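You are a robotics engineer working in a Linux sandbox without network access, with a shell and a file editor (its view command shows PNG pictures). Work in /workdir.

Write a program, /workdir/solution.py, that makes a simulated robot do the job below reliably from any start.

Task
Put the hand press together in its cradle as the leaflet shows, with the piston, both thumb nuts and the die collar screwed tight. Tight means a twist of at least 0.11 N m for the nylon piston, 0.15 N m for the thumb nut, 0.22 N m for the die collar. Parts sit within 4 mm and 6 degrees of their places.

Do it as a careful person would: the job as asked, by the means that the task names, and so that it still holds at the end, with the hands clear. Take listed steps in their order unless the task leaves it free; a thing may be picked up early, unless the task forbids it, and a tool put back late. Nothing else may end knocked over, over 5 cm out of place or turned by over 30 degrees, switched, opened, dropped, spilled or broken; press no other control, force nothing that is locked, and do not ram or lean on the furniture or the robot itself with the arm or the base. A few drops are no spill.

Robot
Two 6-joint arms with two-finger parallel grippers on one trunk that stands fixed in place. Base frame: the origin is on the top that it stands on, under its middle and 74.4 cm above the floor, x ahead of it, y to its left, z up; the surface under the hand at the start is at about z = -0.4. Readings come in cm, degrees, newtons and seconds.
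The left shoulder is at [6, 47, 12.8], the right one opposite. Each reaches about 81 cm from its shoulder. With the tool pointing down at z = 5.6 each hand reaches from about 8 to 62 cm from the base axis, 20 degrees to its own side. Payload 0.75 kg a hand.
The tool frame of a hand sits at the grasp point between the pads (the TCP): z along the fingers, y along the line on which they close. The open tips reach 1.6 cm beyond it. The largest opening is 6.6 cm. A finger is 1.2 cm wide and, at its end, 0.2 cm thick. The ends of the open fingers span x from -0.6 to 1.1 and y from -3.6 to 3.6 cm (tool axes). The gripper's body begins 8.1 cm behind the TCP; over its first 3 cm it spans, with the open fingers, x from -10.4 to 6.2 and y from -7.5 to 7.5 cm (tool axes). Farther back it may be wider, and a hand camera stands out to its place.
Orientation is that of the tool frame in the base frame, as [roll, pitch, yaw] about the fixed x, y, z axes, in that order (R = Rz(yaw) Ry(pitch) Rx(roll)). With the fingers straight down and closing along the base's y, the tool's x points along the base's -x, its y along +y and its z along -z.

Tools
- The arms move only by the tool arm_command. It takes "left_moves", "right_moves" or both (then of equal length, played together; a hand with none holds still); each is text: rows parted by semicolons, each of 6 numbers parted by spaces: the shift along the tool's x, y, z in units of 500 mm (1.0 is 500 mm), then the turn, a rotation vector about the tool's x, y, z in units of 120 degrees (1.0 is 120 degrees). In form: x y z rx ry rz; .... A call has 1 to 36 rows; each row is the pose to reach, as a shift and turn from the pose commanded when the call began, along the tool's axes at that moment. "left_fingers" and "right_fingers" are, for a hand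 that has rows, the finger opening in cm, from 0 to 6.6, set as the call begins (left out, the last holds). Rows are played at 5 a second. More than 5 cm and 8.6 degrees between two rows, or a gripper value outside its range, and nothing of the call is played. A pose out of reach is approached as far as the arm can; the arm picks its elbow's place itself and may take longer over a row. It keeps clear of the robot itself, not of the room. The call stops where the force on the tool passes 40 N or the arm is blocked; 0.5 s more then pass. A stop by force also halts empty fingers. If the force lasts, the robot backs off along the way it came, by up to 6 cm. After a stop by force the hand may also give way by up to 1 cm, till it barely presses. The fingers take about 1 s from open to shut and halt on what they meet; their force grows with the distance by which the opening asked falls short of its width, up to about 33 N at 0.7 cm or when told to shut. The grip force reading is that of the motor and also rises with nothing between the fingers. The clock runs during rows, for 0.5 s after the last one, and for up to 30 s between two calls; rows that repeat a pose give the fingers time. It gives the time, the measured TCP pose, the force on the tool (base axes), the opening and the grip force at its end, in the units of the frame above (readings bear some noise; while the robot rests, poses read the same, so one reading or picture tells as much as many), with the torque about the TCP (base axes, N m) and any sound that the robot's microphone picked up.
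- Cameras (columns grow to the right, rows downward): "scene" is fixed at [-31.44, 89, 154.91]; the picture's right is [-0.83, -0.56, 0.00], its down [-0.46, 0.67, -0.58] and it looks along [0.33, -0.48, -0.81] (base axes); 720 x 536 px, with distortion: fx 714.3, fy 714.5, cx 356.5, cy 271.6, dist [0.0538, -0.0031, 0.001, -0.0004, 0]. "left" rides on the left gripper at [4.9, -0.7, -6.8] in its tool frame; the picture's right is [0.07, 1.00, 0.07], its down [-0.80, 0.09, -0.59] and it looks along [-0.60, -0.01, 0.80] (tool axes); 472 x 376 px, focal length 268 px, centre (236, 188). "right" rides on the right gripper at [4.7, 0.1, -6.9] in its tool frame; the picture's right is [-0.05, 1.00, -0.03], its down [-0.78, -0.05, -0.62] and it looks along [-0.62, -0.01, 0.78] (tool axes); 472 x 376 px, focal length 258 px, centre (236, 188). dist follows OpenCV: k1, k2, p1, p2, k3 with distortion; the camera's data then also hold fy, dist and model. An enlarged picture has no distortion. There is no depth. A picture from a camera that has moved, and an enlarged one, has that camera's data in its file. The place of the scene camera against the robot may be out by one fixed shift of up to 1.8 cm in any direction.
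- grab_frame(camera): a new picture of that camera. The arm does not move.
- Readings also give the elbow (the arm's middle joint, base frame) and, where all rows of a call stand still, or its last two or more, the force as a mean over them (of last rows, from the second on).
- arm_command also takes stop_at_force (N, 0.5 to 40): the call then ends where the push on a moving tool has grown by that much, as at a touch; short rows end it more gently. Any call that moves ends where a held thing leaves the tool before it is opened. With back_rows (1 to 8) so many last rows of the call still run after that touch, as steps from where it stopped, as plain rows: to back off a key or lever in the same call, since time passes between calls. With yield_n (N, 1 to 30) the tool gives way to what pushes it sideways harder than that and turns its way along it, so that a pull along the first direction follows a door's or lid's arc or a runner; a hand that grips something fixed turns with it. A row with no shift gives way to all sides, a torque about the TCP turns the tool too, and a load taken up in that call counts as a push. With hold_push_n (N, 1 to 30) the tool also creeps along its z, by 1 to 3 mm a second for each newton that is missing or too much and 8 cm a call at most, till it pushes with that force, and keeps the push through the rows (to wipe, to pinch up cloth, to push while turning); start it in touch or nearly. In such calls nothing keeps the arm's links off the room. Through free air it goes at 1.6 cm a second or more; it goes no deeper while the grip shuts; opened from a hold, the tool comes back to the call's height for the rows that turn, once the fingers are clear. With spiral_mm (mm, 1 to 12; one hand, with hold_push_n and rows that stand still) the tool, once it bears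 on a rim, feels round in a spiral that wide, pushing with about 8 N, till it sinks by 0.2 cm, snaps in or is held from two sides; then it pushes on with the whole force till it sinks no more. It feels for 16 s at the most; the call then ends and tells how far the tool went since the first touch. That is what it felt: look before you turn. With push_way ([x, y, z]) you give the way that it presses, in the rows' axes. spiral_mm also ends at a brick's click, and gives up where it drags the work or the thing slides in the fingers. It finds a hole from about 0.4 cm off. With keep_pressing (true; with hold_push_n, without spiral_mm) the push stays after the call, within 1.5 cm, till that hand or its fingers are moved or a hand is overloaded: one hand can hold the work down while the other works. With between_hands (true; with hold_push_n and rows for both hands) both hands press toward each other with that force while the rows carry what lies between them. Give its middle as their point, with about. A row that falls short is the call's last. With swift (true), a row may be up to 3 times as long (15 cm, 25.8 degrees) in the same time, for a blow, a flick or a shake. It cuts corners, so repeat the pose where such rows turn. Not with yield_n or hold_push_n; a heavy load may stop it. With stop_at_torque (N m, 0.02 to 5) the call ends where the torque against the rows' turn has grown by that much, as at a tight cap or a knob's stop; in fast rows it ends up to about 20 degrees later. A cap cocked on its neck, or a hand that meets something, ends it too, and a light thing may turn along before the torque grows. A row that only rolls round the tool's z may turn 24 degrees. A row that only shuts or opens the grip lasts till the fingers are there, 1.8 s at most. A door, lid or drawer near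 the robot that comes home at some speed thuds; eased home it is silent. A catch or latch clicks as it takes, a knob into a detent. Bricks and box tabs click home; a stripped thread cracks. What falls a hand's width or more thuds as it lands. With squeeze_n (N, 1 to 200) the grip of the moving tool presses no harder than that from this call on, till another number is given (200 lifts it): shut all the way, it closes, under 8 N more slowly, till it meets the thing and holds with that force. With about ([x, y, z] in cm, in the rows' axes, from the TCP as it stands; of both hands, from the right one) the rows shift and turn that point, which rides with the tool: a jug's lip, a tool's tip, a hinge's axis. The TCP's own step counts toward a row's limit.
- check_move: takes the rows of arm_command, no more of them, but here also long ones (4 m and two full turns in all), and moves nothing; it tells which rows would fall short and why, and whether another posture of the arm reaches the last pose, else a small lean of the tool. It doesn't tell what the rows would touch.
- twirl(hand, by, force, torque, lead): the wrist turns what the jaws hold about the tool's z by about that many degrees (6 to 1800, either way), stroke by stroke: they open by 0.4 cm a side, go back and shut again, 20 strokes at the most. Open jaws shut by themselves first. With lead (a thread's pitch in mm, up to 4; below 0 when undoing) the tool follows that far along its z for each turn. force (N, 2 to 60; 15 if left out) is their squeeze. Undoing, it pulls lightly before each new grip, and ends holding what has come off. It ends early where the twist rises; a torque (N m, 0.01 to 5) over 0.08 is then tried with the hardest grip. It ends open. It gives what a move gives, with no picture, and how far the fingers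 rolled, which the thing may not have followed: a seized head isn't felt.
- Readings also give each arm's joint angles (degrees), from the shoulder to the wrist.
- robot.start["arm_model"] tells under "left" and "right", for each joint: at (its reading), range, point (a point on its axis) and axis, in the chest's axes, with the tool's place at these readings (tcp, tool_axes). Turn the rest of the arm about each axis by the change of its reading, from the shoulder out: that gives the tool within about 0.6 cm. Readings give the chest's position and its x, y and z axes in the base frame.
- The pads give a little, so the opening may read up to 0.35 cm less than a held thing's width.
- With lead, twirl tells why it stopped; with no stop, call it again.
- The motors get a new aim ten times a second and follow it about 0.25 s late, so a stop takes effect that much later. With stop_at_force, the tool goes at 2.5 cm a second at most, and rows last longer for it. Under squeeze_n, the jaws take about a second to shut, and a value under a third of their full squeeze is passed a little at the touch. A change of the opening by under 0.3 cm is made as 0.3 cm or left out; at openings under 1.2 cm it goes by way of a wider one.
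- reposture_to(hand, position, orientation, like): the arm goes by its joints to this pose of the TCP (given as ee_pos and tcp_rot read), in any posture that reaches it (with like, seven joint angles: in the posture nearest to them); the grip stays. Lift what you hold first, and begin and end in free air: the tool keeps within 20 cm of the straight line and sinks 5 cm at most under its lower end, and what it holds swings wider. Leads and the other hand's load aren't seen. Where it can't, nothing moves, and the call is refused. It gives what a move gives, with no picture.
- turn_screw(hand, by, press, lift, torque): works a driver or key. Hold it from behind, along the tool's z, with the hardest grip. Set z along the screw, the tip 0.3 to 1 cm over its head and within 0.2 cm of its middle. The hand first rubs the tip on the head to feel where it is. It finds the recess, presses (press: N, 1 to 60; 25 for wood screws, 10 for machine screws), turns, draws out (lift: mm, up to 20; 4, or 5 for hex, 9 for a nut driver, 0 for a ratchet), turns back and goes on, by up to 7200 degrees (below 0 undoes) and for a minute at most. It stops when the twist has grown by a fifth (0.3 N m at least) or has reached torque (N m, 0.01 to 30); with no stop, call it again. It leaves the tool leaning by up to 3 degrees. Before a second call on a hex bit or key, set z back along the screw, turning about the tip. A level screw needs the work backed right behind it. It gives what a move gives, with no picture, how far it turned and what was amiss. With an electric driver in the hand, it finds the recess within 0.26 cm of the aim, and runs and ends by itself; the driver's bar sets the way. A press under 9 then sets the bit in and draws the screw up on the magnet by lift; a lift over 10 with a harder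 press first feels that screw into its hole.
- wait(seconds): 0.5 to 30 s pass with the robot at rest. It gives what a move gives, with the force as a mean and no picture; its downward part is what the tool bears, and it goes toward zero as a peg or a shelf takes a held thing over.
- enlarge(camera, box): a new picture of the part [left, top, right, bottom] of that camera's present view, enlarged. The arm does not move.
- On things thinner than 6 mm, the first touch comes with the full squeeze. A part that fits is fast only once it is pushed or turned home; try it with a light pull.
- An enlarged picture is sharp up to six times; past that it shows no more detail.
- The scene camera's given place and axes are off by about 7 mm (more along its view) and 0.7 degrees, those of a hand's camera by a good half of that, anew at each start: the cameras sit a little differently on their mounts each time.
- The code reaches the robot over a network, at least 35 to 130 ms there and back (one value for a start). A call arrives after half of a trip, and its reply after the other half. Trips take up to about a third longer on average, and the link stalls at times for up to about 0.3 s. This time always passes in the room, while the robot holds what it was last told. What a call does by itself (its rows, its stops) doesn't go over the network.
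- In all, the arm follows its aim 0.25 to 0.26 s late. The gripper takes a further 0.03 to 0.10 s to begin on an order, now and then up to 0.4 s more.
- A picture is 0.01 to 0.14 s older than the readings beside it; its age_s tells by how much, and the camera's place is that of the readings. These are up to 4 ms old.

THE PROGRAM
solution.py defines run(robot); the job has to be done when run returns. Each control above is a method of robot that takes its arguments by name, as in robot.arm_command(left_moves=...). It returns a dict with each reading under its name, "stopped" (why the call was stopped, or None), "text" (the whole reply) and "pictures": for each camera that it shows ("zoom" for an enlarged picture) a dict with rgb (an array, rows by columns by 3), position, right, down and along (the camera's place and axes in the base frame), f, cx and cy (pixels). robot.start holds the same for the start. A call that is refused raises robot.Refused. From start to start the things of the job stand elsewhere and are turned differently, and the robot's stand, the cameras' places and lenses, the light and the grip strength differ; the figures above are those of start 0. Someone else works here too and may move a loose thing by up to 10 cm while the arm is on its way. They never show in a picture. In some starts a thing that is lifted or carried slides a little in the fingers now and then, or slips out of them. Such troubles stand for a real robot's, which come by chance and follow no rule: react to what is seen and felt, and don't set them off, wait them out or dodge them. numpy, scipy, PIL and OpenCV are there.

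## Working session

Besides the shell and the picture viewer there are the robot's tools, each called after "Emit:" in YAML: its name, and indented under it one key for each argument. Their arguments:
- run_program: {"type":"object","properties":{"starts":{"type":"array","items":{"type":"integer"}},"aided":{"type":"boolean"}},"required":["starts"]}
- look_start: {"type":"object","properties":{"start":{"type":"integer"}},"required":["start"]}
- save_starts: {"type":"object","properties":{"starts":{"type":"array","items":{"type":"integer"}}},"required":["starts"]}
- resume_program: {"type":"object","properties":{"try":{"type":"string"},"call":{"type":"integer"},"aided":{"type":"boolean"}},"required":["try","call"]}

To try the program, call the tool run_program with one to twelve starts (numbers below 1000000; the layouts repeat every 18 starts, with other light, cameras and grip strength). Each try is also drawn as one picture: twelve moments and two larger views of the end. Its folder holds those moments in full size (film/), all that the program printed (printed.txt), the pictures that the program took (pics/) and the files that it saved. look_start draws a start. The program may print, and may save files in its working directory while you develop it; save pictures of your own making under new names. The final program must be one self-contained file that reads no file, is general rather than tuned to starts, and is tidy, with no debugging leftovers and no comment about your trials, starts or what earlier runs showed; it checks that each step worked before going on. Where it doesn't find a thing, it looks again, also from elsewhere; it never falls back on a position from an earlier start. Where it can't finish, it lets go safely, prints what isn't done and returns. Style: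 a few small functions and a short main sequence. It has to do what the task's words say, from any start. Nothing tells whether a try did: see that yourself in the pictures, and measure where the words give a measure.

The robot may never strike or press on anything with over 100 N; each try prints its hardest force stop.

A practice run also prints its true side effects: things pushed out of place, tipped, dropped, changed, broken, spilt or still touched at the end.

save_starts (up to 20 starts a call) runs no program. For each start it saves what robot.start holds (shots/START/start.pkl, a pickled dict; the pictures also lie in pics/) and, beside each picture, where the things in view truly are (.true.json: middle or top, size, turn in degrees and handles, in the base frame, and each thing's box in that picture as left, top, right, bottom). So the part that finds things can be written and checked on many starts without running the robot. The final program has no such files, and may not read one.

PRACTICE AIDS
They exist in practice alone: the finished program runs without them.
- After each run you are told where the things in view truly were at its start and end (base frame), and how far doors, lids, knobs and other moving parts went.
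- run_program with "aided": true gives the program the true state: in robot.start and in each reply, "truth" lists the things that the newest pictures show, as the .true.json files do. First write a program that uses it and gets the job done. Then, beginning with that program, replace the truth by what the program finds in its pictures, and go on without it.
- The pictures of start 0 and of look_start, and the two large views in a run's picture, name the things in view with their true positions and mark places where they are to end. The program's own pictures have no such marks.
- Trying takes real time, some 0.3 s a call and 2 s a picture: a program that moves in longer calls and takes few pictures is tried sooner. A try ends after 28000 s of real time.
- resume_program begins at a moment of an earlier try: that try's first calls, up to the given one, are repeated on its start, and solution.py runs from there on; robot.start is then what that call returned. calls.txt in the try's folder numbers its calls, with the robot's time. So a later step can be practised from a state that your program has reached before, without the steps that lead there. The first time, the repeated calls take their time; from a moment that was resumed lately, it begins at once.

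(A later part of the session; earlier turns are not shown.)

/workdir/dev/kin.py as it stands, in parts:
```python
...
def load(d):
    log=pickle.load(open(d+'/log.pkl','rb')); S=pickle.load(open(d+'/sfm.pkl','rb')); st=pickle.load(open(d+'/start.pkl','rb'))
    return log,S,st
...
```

```bash
cd /workdir; cat > dev/core.py <<'EOF'
import numpy as np, cv2, pickle, os, time
from scipy.spatial.transform import Rotation as Rot
np.set_printoptions(precision=2,suppress=True,linewidth=200)
inv=np.linalg.inv; norm=np.linalg.norm
def pose(p=(0,0,0),R=np.eye(3)):
    T=np.eye(4); T[:3,:3]=R; T[:3,3]=p; return T
def rot(v): return cv2.Rodrigues(np.radians(np.asarray(v,float)))[0]
def rx(d): return rot([d,0,0])
def ry(d): return rot([0,d,0])
def rz(d): return rot([0,0,d])
def rotvec(R): return Rot.from_matrix(R).as_rotvec(degrees=True)
def p6(v): return pose(v[:3],rot(v[3:6]))
def v6(T): return np.r_[T[:3,3],rotvec(T[:3,:3])]
def unit(v): return np.asarray(v,float)/norm(v,axis=-1,keepdims=True)
def app(T,P): return np.asarray(P,float)@T[:3,:3].T+T[:3,3]
DOWN=np.diag([-1.,1,-1]); UP=np.array([0,0,1.])
IDX=[0,1,3,4,5,6]
class Arm:
    def __init__(s,robot,side,x=None):
        s.robot=robot; s.side=side; st=robot.start if hasattr(robot,'start') else robot
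        m=st['arm_model'][side]; ch=np.array(st['chest position'])
        s.q0=np.array(m['at'])[IDX]; s.axes=unit(np.array(m['axis'])[IDX]); s.points=np.array(m['point'])[IDX]+ch
        s.lim=np.array(m['range'])[IDX]; s.home=pose(m['tcp']+ch,Rot.from_matrix(np.transpose(m['tool_axes'])).as_matrix())
        s.x=np.zeros(12) if x is None else x; s.update(st); s.log=[]
        s.mount0=inv(s.read)@campose(st['pictures'][side])
    def fk(s,q):
        T=np.eye(4); ax=[]; pt=[]
        for a,p,d in zip(s.axes,s.points,q-s.q0):
            ax.append(T[:3,:3]@a); pt.append(app(T,p)); R=rot(a*d); T=T@pose(p-R@p,R)
        return T@s.home,np.array(ax),np.array(pt)
    def ik(s,T,q=None):
        q=(s.q if q is None else q).copy()
        for _ in range(60):
            F,ax,pt=s.fk(q); e=np.r_[T[:3,3]-F[:3,3],rotvec(T[:3,:3]@F[:3,:3].T)*.3]
            if norm(e)<.005: return q
            J=np.r_[np.cross(ax,F[:3,3]-pt).T*np.pi/180,ax.T*.3]
            d=np.linalg.solve(J.T@J+1e-4*np.eye(6),J.T@e); q+=d*min(1,20/abs(d).max())
    def err(s,q): return s.fk(q+s.x[6:])[0]@inv(s.fk(q)[0])
    def update(s,r):
        s.r=r
        s.read=pose(r[s.side+'_ee_pos'],Rot.from_euler('xyz',r[s.side+'_tcp_rot'],degrees=True).as_matrix())
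        s.q=np.array(r[s.side+'_joint angles'])[IDX]; s.opening=r[s.side+'_opening']; s.F=np.array(r[s.side+'_ft_force']); s.tau=np.array(r[s.side+'_torque'])
        s.T=s.err(s.q)@s.read
        return r
    @property
    def mount(s): return p6(s.x[:6])@s.mount0
    def rows(s,T,step=3.,turn=7.,hold=1):
        q=s.ik(T); G=inv(s.err(q-s.x[6:]))@T if q is not None else inv(s.err(s.q))@T
        D=inv(s.read)@G; w=rotvec(D[:3,:3])
        n=int(max(1,np.ceil(norm(D[:3,3])/step),np.ceil(norm(w)/turn)))
        rows=[np.r_[D[:3,3]/50,w/120]*k/n for k in range(1,n+1)]
        return rows+[rows[-1]]*hold
    def cmd(s,rows,fingers=None,**kw):
        kw[s.side+'_moves']='; '.join(' '.join(f'{v:.6f}' for v in r) for r in rows)
        if fingers is not None: kw[s.side+'_fingers']=fingers
        return s.update(s.robot.arm_command(**kw))
    def move(s,T,fingers=None,step=3.,turn=7.,hold=1,**kw):
        return s.cmd(s.rows(T,step,turn,hold),fingers,**kw)
    def shot(s,box=(0,0,472,376)):
        p=dict(s.robot.enlarge(camera=s.side,box=[float(b) for b in box])['pictures']['zoom'])
        p['C']=s.err(s.q)@campose(p)@inv(s.mount0)@s.mount; p['K']=np.array([[p['f'],0,p['cx']-.5],[0,p['f'],p['cy']-.5],[0,0,1]])
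        p['T']=s.T.copy(); p['q']=s.q.copy(); p['side']=s.side; p['opening']=s.opening; p['read']=s.read.copy()
        s.log.append(p); return p
    def zoom(s,P,r):
        f=s.robot.start['pictures'][s.side]['f']; c=app(inv(s.T@s.mount),P); h=np.clip(f*r/c[2],31.4,188); w=h*472/376
        u=np.clip(236+f*c[0]/c[2],w,472-w); v=np.clip(188+f*c[1]/c[2],h,376-h)
        return s.shot((u-w,v-h,u+w,v+h))
def campose(p):
    return pose(p['position'],Rot.from_matrix(np.c_[p['right'],p['down'],p['along']]).as_matrix())
def project(p,P):
    c=app(inv(p['C']),P)@p['K'].T; return c[...,:2]/c[...,2:]
def viewpose(A,P,az,el,dist,up=14):
    """tool pose whose camera sees P (in the upper half of its picture) from elevation el, looking toward azimuth az"""
    d=rz(az)@ry(el)@[1,0,0]
    ang=np.degrees(np.arctan2(-A.mount[0,2],A.mount[2,2]))-up
    R=rz(az)@ry(-(90-el-ang))@DOWN
    return pose(np.array(P)-d*dist-R@A.mount[:3,3],R)
EOF
cat > solution.py <<'EOF'
import sys; sys.path.insert(0,'/workdir/dev')
from core import *
def run(robot):
    x=pickle.load(open('/workdir/runs/005_start0/par.pkl','rb'))['x']
    R=Arm(robot,'right',x[:12]); L=Arm(robot,'left',x[12:])
    L.move(pose([25,50,28],DOWN))
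    def views(A,name,P,r,vs,dist):
        for az,el in vs:
            T=viewpose(A,P,az,el,dist)
            if A.ik(T) is None: print('no reach',name,az,el); continue
            if abs(A.T[:3,3]-T[:3,3]).max()>12: A.move(pose([*A.T[:2,3],max(A.T[2,3],18)],A.T[:3,:3]))
            rr=A.move(T,hold=3)
            if rr['stopped']: print(name,az,el,rr['stopped'])
            for PP in np.atleast_2d(P if not isinstance(r,tuple) else r[1]):
                p=A.zoom(PP,r if not isinstance(r,tuple) else r[0]); p['name']=name
    V=[(0,88),(60,60),(-60,60),(110,50),(0,45)]
    views(R,'barrel',[44,-22.4,3.2],5.5,[(0,88),(60,65),(-50,65),(0,50)],24)
    views(R,'nut',[32.4,-30.2,1.1],1.8,V,20)
    views(R,'piston',[38.6,-38,1.7],4,[(0,88),(60,60),(-60,60),(-30,45),(110,50)],20)
    views(R,'collar',[29.4,-43.7,1.2],2.6,[(0,88),(60,60),(-60,60),(-90,40),(0,60)],20)
    views(R,'die',[24,-32.3,1.1],2.1,[(0,88),(60,60),(-60,60),(-90,40),(30,65)],20)
    views(R,'board',[34,-33.4,0.4],13,[(0,88),(60,65),(-60,65)],30)
    views(R,'cradleR',[28.6,-14,4.5],6,[(0,88),(90,60),(45,55),(0,50),(-45,55),(-90,55)],26)
    R.move(pose([25,-45,28],DOWN))
    views(L,'cradleL',[28.6,11,4.5],6,[(0,88),(-90,60),(-45,55),(0,50),(45,55),(90,55)],26)
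    views(L,'cradle',[28.6,-1.7,3],14,[(0,88),(-20,65)],32)
    views(L,'pale',[28.2,40.1,3],(4.5,[[28.2,40.1+d,3] for d in(-10,0,10)]),[(0,88),(0,65),(30,55)],22)
    views(L,'dark',[37.1,38.8,3],(4.5,[[37.1,38.8+d,3] for d in(-10,0,10)]),[(0,88),(0,60),(30,55)],22)
    pickle.dump(R.log+L.log,open('log.pkl','wb'))
EOF
```

```text
(no output)
```

Emit:
run_program:
  starts: [0]

```text
start 0: the program ran to its end; ended at 178 s after 113 calls; force stops 0; side effects: none; picture: runs/006_start0/film.png
truly, at the start (base frame, cm): pale press bar middle [28.2, 40.1, 3.0], turned 90.0 degrees; brass barrel middle [44.0, -22.4, 3.2], turned -86.0 degrees; dark press bar middle [37.1, 38.8, 2.3], turned -90.0 degrees; steel die middle [24.0, -32.3, 1.1], turned -36.0 degrees; nylon piston middle [38.6, -38.0, 1.7], turned 60.0 degrees; thumb nut middle [32.4, -30.2, 1.1], turned 130.0 degrees; thumb nut middle [26.9, -25.8, 1.1], turned -135.0 degrees; die collar middle [29.4, -43.7, 1.2], turned -104.0 degrees; press cradle middle [28.6, -1.7, 4.1], turned -90.0 degrees; brass parts board middle [34.1, -33.4, 0.7], turned -80.0 degrees; hand press leaflet middle [62.0, -9.3, 12.9], turned -95.0 degrees; ribbed bar board middle [32.0, 39.4, 0.7], turned -97.0 degrees
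truly, at the end (base frame, cm): pale press bar middle [28.2, 40.1, 3.0], turned 90.0 degrees; brass barrel middle [44.0, -22.4, 3.2], turned -86.0 degrees; dark press bar middle [37.1, 38.8, 2.3], turned -90.0 degrees; steel die middle [24.0, -32.3, 1.1], turned -36.0 degrees; nylon piston middle [38.6, -38.0, 1.7], turned 60.0 degrees; thumb nut middle [32.4, -30.2, 1.1], turned 130.0 degrees; thumb nut middle [26.9, -25.8, 1.1], turned -135.0 degrees; die collar middle [29.4, -43.7, 1.2], turned -104.0 degrees; ribbed bar board middle [32.0, 39.4, 0.7], turned -97.0 degrees; brass parts board middle [34.1, -33.4, 0.7], turned -80.0 degrees; press cradle middle [28.6, -1.7, 4.1], turned -90.0 degrees
no reach cradle 0 88
```

```bash
cd /workdir; cat > dev/show.py <<'EOF'
import cv2,numpy as np
def sheet(ims,path,cols=4,size=None):
    ims=[cv2.resize(i,size,interpolation=cv2.INTER_AREA if i.shape[1]>size[0] else cv2.INTER_CUBIC) if size else i for i in ims]
    while len(ims)%cols: ims.append(np.zeros_like(ims[0]))
    cv2.imwrite(path,np.vstack([np.hstack(ims[i:i+cols]) for i in range(0,len(ims),cols)])[...,::-1])
EOF
cd dev; python3 -c "
from core import *; from show import *
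L=pickle.load(open('../runs/006_start0/log.pkl','rb'))
print([(i,p['name']) for i,p in enumerate(L)])
sheet([L[i]['rgb'] for i in (0,1,3,4,7,8,9,12,14,17,19,22)],'../pics/a.png')
sheet([L[i]['rgb'] for i in (24,27,28,29,30,33,35,39,40,41,49,50)],'../pics/b.png')
"
```

```text
[(0, 'barrel'), (1, 'barrel'), (2, 'barrel'), (3, 'barrel'), (4, 'nut'), (5, 'nut'), (6, 'nut'), (7, 'nut'), (8, 'nut'), (9, 'piston'), (10, 'piston'), (11, 'piston'), (12, 'piston'), (13, 'piston'), (14, 'collar'), (15, 'collar'), (16, 'collar'), (17, 'collar'), (18, 'collar'), (19, 'die'), (20, 'die'), (21, 'die'), (22, 'die'), (23, 'die'), (24, 'board'), (25, 'board'), (26, 'board'), (27, 'cradleR'), (28, 'cradleR'), (29, 'cradleR'), (30, 'cradleR'), (31, 'cradleR'), (32, 'cradleR'), (33, 'cradleL'), (34, 'cradleL'), (35, 'cradleL'), (36, 'cradleL'), (37, 'cradleL'), (38, 'cradleL'), (39, 'cradle'), (40, 'pale'), (41, 'pale'), (42, 'pale'), (43, 'pale'), (44, 'pale'), (45, 'pale'), (46, 'pale'), (47, 'pale'), (48, 'pale'), (49, 'dark'), (50, 'dark'), (51, 'dark'), (52, 'dark'), (53, 'dark'), (54, 'dark'), (55, 'dark'), (56, 'dark'), (57, 'dark')]
```

View /workdir/pics/a.png

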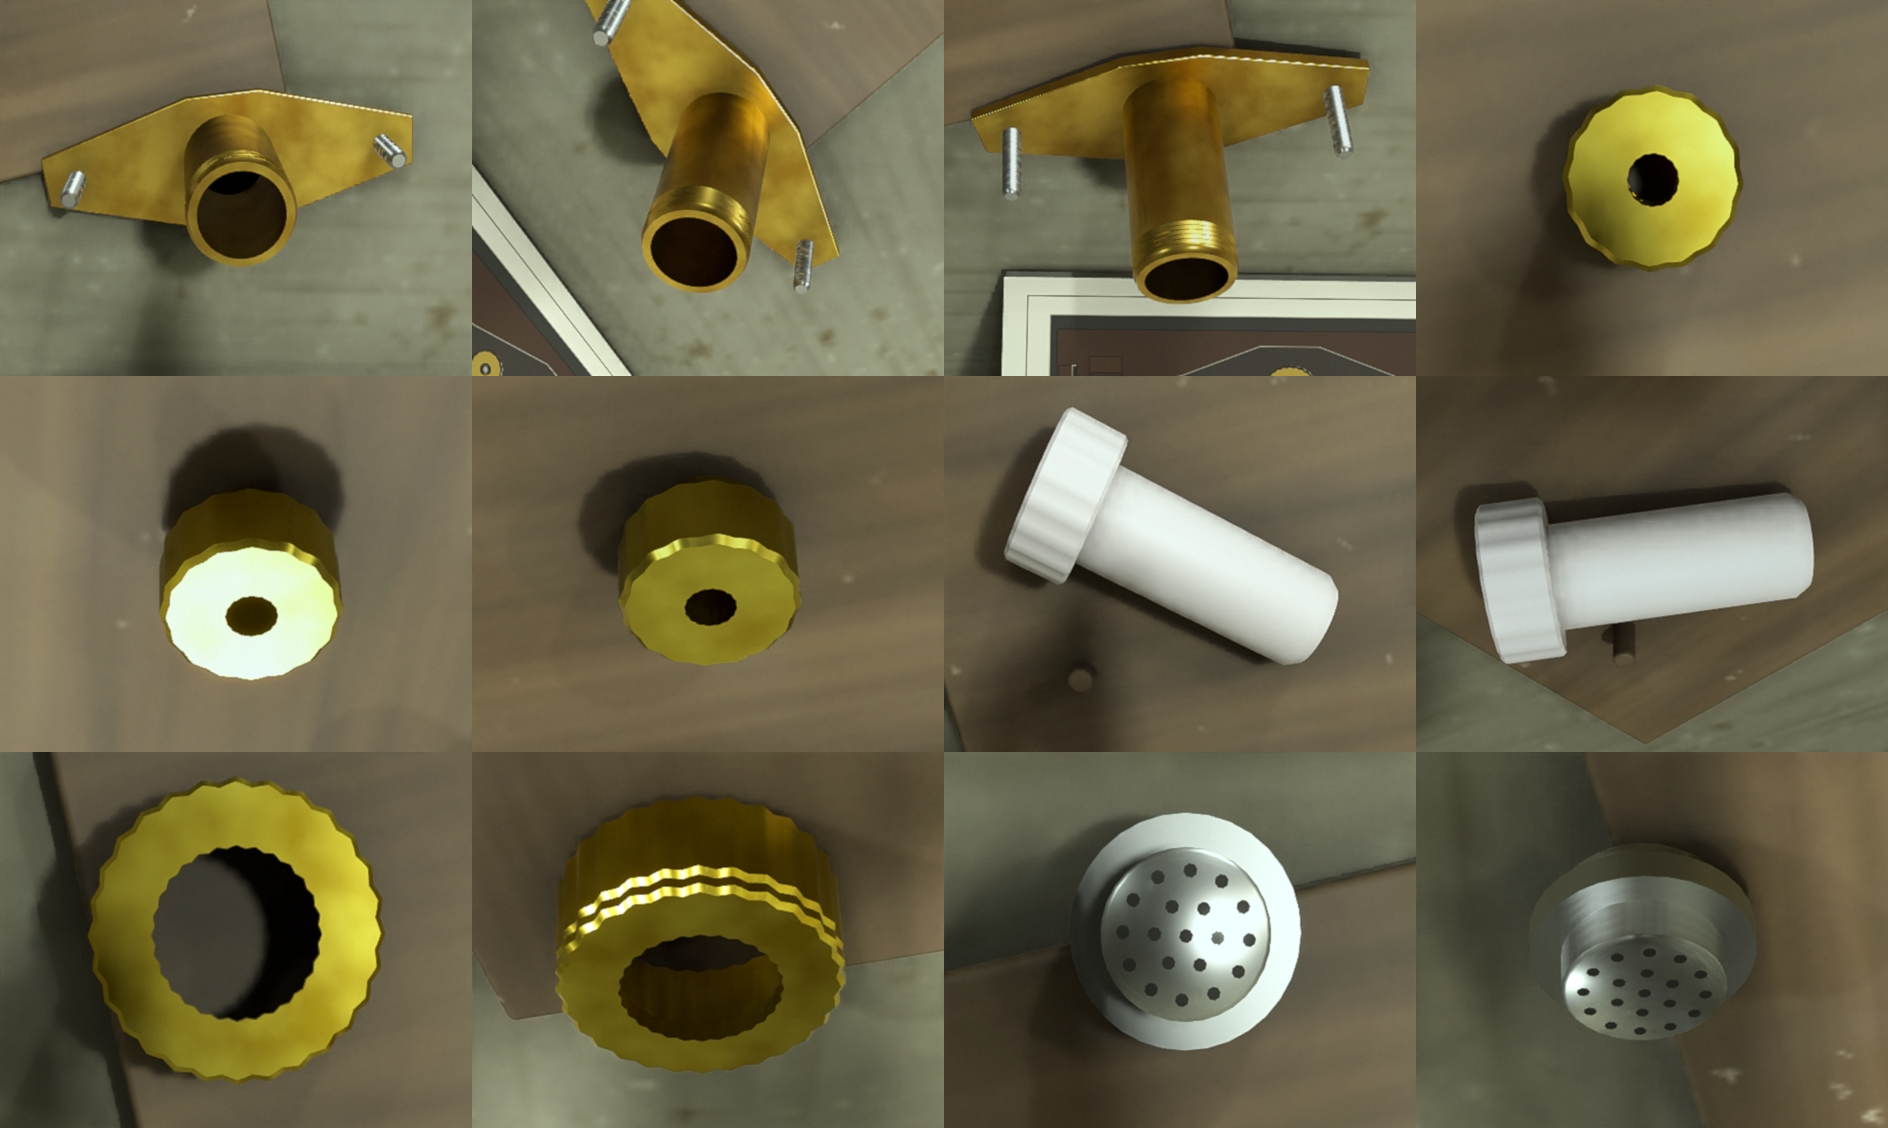

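View /workdir/pics/b.png

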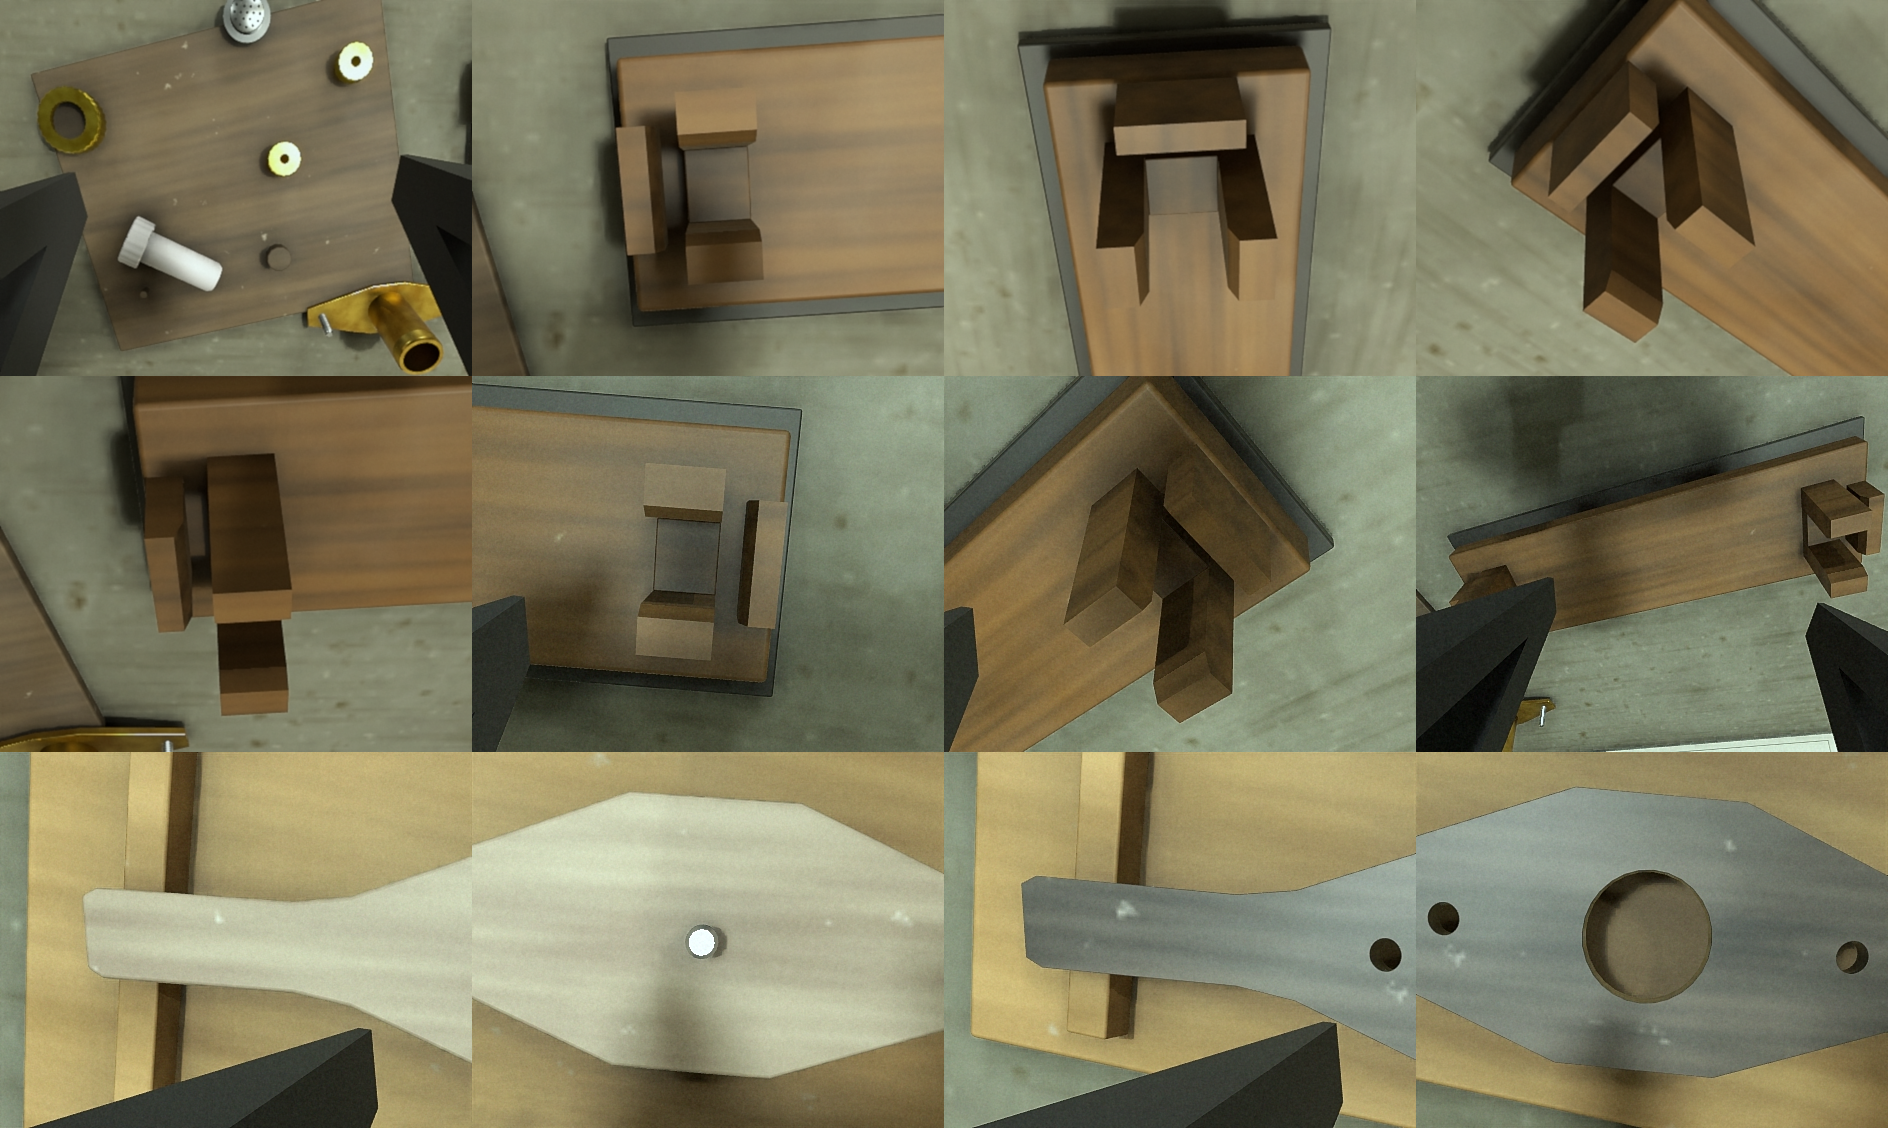

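```bash
cd /workdir
cat > dev/shape.py <<'EOF'
from core import *
from scipy.spatial import ConvexHull
def circle(r,z,x=0,n=32):
    a=np.arange(n)*2*np.pi/n
    return np.c_[x+r*np.cos(a),r*np.sin(a),np.full(n,z)]
def lathe(*profile,x=0): return np.vstack([circle(r,z,x,32 if profile[0][0]>.6 else 16) for r,z in profile])
def slab(outline,*levels): return np.array([(x,y,z) for z in levels for x,y in outline])
def box(x0,x1,y,z0,z1): return slab([(x0,-y),(x1,-y),(x1,y),(x0,y)],z0,z1)
def both(piece,flip=(-1,1,1)): return [piece,piece*flip]
def mirrored(half): return [(x,s*y) for x,y in half for s in(1,-1)]
class Shape:
    def __init__(s,pieces,rims=(),spacing=.25):
        s.planes=[]; rows=[]; base=0
        for k,V in enumerate(pieces):
            h=ConvexHull(V); s.planes.append(np.unique(h.equations.round(6),axis=0))
            for f,(tri,nb) in enumerate(zip(h.simplices,h.neighbors)):
                for c,g in enumerate(nb):
                    a,b=h.equations[f,:3],h.equations[g,:3]
                    if g>f and a@b<.9999: rows.append((base+tri[c-1],base+tri[c-2],k,*a,*b))
            base+=len(V)
        for V,k,up in rims:
            rows+=[(base+i,base+(i+1)%len(V),k,0,0,up,0,0,-2*up) for i in range(len(V))]; base+=len(V)
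        s.V=np.vstack(list(pieces)+[r[0] for r in rims]); E=np.array(rows); i,j=E[:,:2].T.astype(int)
        L=norm(s.V[i]-s.V[j],axis=1); n=np.maximum(1,np.round(L/spacing)).astype(int); e=np.repeat(np.arange(len(E)),n)
        s.i,s.j,s.t=i[e],j[e],np.concatenate([(np.arange(m)+.5)/m for m in n])[:,None]
        s.P=s.V[s.i]*(1-s.t)+s.V[s.j]*s.t; s.D=unit(s.V[s.j]-s.V[s.i]); s.len=(L/n)[e]
        s.piece=E[e,2].astype(int); s.nA,s.nB=E[e,3:6],E[e,6:9]; s.rim=norm(s.nB,axis=1)>1.5
        s.crease=(s.nA*s.nB).sum(1)<.85
    def hides(s,eye,P,own=None):
        hit=np.zeros(len(P),bool)
        for k,pl in enumerate(s.planes):
            a=pl[:,:3]@eye+pl[:,3]-.01; b=P@pl[:,:3].T+pl[:,3]-.01
            t=a/(a-b+1e-12)
            enter=np.where((a>0),np.where(b>0,2,t),0).max(1); leave=np.where((a<=0)&(b>0),t,1).min(1)
            hit|=(enter<leave)&(own!=k)
        return hit
    def visible(s,eye):
        v=unit(eye-s.P); a=(s.nA*v).sum(1); b=(s.nB*v).sum(1)
        ok=np.where(s.rim,a>.15,(a*b<0)|(s.crease&(a>0)&(b>0)))
        k=np.flatnonzero(ok); return k[~s.hides(eye,s.P[k],s.piece[k])]
def bar(d,top):
    mid=mirrored([(d['x1'],d['w1']),(d['x2'],d['w2']),(-d['x1'],d['w1']),(-d['x2'],d['w2'])])
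    fl=mirrored([(d['x2'],d['w2']),(d['x3'],d['w3'])])
    end=mirrored([(d['x3'],d['w3']),(d['L']-d['c'],d['w3']),(d['L'],d['w3']-d['c'])])
    return [slab(mid,-d['t'],0),*both(slab(fl,-d['t'],0)),*both(slab(end,-d['t'],0))]
BAR=dict(x1=1.95,w1=3.2,x2=7.2,w2=1.25,x3=8.8,w3=1.03,L=13.7,c=.25,t=1.24)
DIM=dict(
 pale=dict(BAR,sr=.35,sh=1.24,sc=.08),
 dark=dict(BAR,R=1.45,r=.36,hx=4.6),
 nut=dict(br=.8,bh=.45,R=1.07,H=1.5,c=.06,r=.3),
 collar=dict(R=1.9,H=1.6,c=.06,r=1.1,ri=1.35),
 die=dict(r0=1.0,h0=.5,R=1.4,h1=.75,r2=1.0,H=1.5),
 piston=dict(R=1.58,h=1.4,c=.06,r=1.05,H=6.6,c2=.15,hole=.4),
 barrel=dict(x1=1.0,w1=2.05,L=5.95,w2=.65,t=.3,R=1.35,H=6.2,r=1.1,hx=4.6,sr=.25,sh=2.5),
 cradle=dict(L0=15.6,W0=5.2,h0=.4,L1=15.1,W1=4.3,h1=2.2,px0=10.6,px1=13.,pi=1.2,po=2.8,ph=9.1,pc=.5,pz=.8,sx0=13.9,sx1=14.9,sw=2.2,sh=6.,sc=.3,sz=.5,bh=3.8))
def pieces(name,d):
    g=type('D',(),d)
    if name=='pale': return bar(d,0)+[lathe((g.sr,0),(g.sr,g.sh-g.sc),(g.sr-g.sc,g.sh))],[]
    if name=='dark': return bar(d,0),[(circle(g.R,0),0,1),(circle(g.r,0,g.hx,16),0,1),(circle(g.r,0,-g.hx,16),0,1)]
    if name=='nut': return [lathe((g.br,0),(g.br,g.bh)),lathe((g.R,g.bh),(g.R,g.H-g.c),(g.R-g.c,g.H))],[(circle(g.r,g.H,0,16),1,1),(circle(g.r,0,0,16),0,-1)]
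    if name=='collar': return [lathe((g.R,0),(g.R,g.H-g.c),(g.R-g.c,g.H))],[(circle(g.r,g.H),0,1),(circle(g.ri,0),0,-1)]
    if name=='die': return [lathe((g.r0,0),(g.r0,g.h0)),lathe((g.R,g.h0),(g.R,g.h1)),lathe((g.r2,g.h1),(g.r2,g.H))],[]
    if name=='piston': return [lathe((g.R,0),(g.R,g.h)),lathe((g.r,g.h),(g.r,g.H-g.c2),(g.r-g.c2,g.H))],[(circle(g.hole,0,0,16),0,-1)]
    if name=='barrel':
        return [slab(mirrored([(g.x1,g.w1),(-g.x1,g.w1),(g.L,g.w2),(-g.L,g.w2)]),0,g.t),lathe((g.R,g.t),(g.R,g.H)),*both(lathe((g.sr,g.t),(g.sr,g.sh),x=g.hx))],[(circle(g.r,g.H),1,1),(circle(g.r,0),0,-1)]
    if name=='cradle':
        post=np.array([(x,y,z) for x in(g.px0,g.px1) for y,z in((g.pi,g.h1),(g.po,g.h1),(g.po,g.ph),(g.pi+g.pc,g.ph),(g.pi,g.ph-g.pz))])
        stop=np.array([(x,y,z) for y in(-g.sw,g.sw) for x,z in((g.sx0,g.h1),(g.sx1,g.h1),(g.sx1,g.sh),(g.sx0+g.sc,g.sh),(g.sx0,g.sh-g.sz))])
        return [box(-g.L0,g.L0,g.W0,0,g.h0),box(-g.L1,g.L1,g.W1,g.h0,g.h1),*both(post),*both(post*(1,-1,1)),*both(stop),*both(box(g.px0,g.px1,g.pi,g.h1,g.bh))],[]
def logimg(p):
    if 'log' not in p: p['log']=np.log(p['rgb'].astype(np.float32)+12)
    return p['log']
def sample(img,uv):
    return cv2.remap(img,uv[...,0].astype(np.float32),uv[...,1].astype(np.float32),cv2.INTER_LINEAR,borderMode=cv2.BORDER_REPLICATE)
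def match(p,P,D,reach):
    """for edge points P with directions D: picture normal, offset of the best edge, its strength"""
    u=project(p,P); t=unit(project(p,P+.01*D)-u); n=t[:,::-1]*[1,-1]
    px=p['K'][0,0]/np.median(app(inv(p['C']),P)[:,2]); step=max(.7,reach*px/10); k=np.arange(-12,13)
    img=cv2.GaussianBlur(logimg(p),(0,0),max(.7,.6*step))
    prof=sum(sample(img,u[:,None]+step*(k[:,None]*n[:,None]+a*t[:,None])) for a in(-2,-1,0,1,2))/5
    g=norm(prof[:,2:]-prof[:,:-2],axis=2); m=g[:,1:-1]; kk=k[2:-2]
    val=np.where((m>=g[:,2:])&(m>=g[:,:-2]),m/(m+.15),0)*np.exp(-(kk*step/(reach*px))**2)
    b=val.argmax(1); r=np.arange(len(P)); a0,a1,a2=g[r,b],g[r,b+1],g[r,b+2]
    off=(kk[b]+np.clip(.5*(a2-a0)/(2*a1-a0-a2+1e-6),-.5,.5))*step
    h,w=img.shape[:2]; inside=(u>2).all(1)&(u<[w-3,h-3]).all(1)
    return u,n,off,val[r,b]*inside,px
def draw(p,sh,T,s=1,k=2,col=(0,255,255),im=None):
    if im is None: im=cv2.resize(p['rgb'],None,fx=k,fy=k,interpolation=cv2.INTER_CUBIC)
    v=sh.visible(app(inv(T),p['C'][:3,3])/s)
    for u in project(p,app(T,sh.P[v]*s)):
        if abs(u).max()<5000: cv2.circle(im,tuple(int(a) for a in ((u+.5)*k-.5)*16),16,col,-1,cv2.LINE_AA,4)
    return im
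EOF
cat > dev/dims.py <<'EOF'
from shape import *; from show import *
import sys,json
L=pickle.load(open('../runs/006_start0/log.pkl','rb'))
T0=dict(pale=pose([28.2,40.1,2.95],rz(90)),dark=pose([37.1,38.8,2.95],rz(90)),nut=pose([32.4,-30.2,.4]),collar=pose([29.4,-43.7,.4]),die=pose([24,-32.3,.4]),
 cradle=pose([28.6,-1.7,-.4],rz(90)),barrel=pose([44,-22.4,3.2],ry(14)@rz(94))@pose([0,0,-3.1]),piston=pose([38.6,-38,1.7],rz(60)@ry(96))@pose([0,0,-3.3]))
def fit(name,T,d,views,free,reaches,shift=None):
    d=dict(d); shift=np.zeros((len(views),2)) if shift is None else shift
    for reach in reaches:
        sh=Shape(*pieces(name,d),spacing=.12); dV=[]
        for k in free:
            pc,rm=pieces(name,{**d,k:d[k]+1e-3}); dV.append((np.vstack(pc+[r[0] for r in rm])-sh.V)/1e-3)
        A=[];b=[];tot=[]
        for iv,p in enumerate(views):
            v=sh.visible(app(inv(T),p['C'][:3,3])); P=app(T,sh.P[v]); 
            q=dict(p); q['K']=p['K'].copy(); px=p['K'][0,0]/norm(P.mean(0)-p['C'][:3,3]); q['K'][:2,2]+=shift[iv]*px
            u,n,off,w,px=match(q,P,sh.D[v]@T[:3,:3].T,reach)
            G=np.stack([((project(q,P+.001*e)-u)*n).sum(1)/.001 for e in np.eye(3)],1)/px
            J=[G,np.cross(P-T[:3,3],G)*np.pi/180]
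            if free: J.append(np.stack([(((D[sh.i[v]]*(1-sh.t[v])+D[sh.j[v]]*sh.t[v])@T[:3,:3].T)*G).sum(1) for D in dV],1))
            S=np.zeros((len(P),2*len(views))); S[:,2*iv:2*iv+2]=n
            w=w*np.sqrt(sh.len[v]/.12); A.append(np.hstack(J+[S])*w[:,None]); b.append(off/px*w); tot.append(w.mean())
        A=np.vstack(A);b=np.concatenate(b); nf=6+len(free)
        lam=np.r_[[.05]*3,[.005]*3,[.5]*len(free),[8.]*2*len(views)]; pr=np.r_[np.zeros(nf),shift.ravel()]
        x=np.linalg.solve(A.T@A+np.diag(lam),A.T@b-lam*pr)
        T=pose(T[:3,3]+x[:3],rot(x[3:6])@T[:3,:3]); shift=shift+x[nf:].reshape(-1,2)
        for k,v in zip(free,x[6:]): d[k]+=v
    return T,d,shift
if __name__=='__main__':
  for name in sys.argv[1:]:
    views=[p for p in L if p['name'].startswith(name)]; d=DIM[name]
    T,d,s=fit(name,T0[name],d,views,[],[.5,.5,.4,.3,.3,.2,.2])
    T,d,s=fit(name,T,d,views,list(d),[.3]*4+[.2]*4+[.12]*4+[.07]*5,s)
    print(name,v6(T),'shift',abs(s).max(),'\n  ',', '.join(f'{k}={v:.2f}' for k,v in d.items()))
    pickle.dump((T,d),open(f'/tmp/dim_{name}.pkl','wb'))
    sh=Shape(*pieces(name,d),spacing=.15); ims=[]
    for p,o in zip(views,s):
        q=dict(p); q['K']=p['K'].copy(); q['K'][:2,2]+=o*p['K'][0,0]/norm(T[:3,3]-p['C'][:3,3]); ims.append(draw(q,sh,T,k=1.5))
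    pickle.dump(ims,open(f'/tmp/ims_{name}.pkl','wb'))
EOF
cd dev; python3 dims.py nut collar die piston barrel pale dark cradle; python3 -c "
from show import *; import pickle
I=lambda n:pickle.load(open(f'/tmp/ims_{n}.pkl','rb'))
sheet([I('nut')[3],I('collar')[3],I('die')[3],I('piston')[3],I('barrel')[1],I('barrel')[3]],'../pics/a.png',3)
sheet([I('cradle')[i] for i in (0,1,2,3,8)]+[I('pale')[7]],'../pics/b.png',3)"
```

```text
nut [ 32.28 -30.27   0.49  -3.55  -1.09  -1.01] shift 0.039505012136505605 
   br=0.69, bh=0.42, R=1.05, H=1.43, c=0.00, r=0.31
collar [ 29.28 -43.73   0.56  -0.16  -0.39  -0.68] shift 0.02399891426268903 
   R=1.95, H=1.51, c=0.08, r=1.10, ri=1.35
die [ 23.91 -32.29   0.49  -0.03  -0.39  -1.44] shift 0.01374747304156952 
   r0=1.05, h0=0.49, R=1.42, h1=0.87, r2=1.02, H=1.39
piston [ 36.82 -40.84   2.19 -47.33  88.2   47.58] shift 0.030045340704586837 
   R=1.62, h=1.32, c=0.06, r=1.09, H=6.59, c2=0.05, hole=0.41
barrel [ 43.24 -22.59   0.6    8.95  12.43  92.8 ] shift 0.016051889501557132 
   x1=1.12, w1=2.07, L=5.93, w2=0.75, t=0.01, R=1.43, H=5.88, r=1.15, hx=4.83, sr=0.10, sh=2.14
pale [28.2  39.96  2.98 -0.08 -0.26 90.41] shift 0.015254135594687775 
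   x1=1.97, w1=3.18, x2=7.04, w2=1.26, x3=8.47, w3=1.04, L=13.62, c=0.29, t=1.11, sr=0.29, sh=1.30, sc=-0.00
dark [37.06 38.68  2.98 -0.19 -0.24 89.66] shift 0.007563473632336703 
   x1=1.99, w1=3.20, x2=7.07, w2=1.27, x3=8.49, w3=1.06, L=13.68, c=0.29, t=1.22, R=1.55, r=0.38, hx=4.91
cradle [28.53 -1.73  0.04 -0.16 -0.04 90.16] shift 0.049181879453440734 
   L0=15.61, W0=5.24, h0=0.01, L1=15.08, W1=4.24, h1=2.32, px0=10.94, px1=13.02, pi=1.17, po=2.49, ph=8.66, pc=0.27, pz=0.73, sx0=13.82, sx1=14.96, sw=1.89, sh=5.45, sc=0.26, sz=0.72, bh=3.74
```

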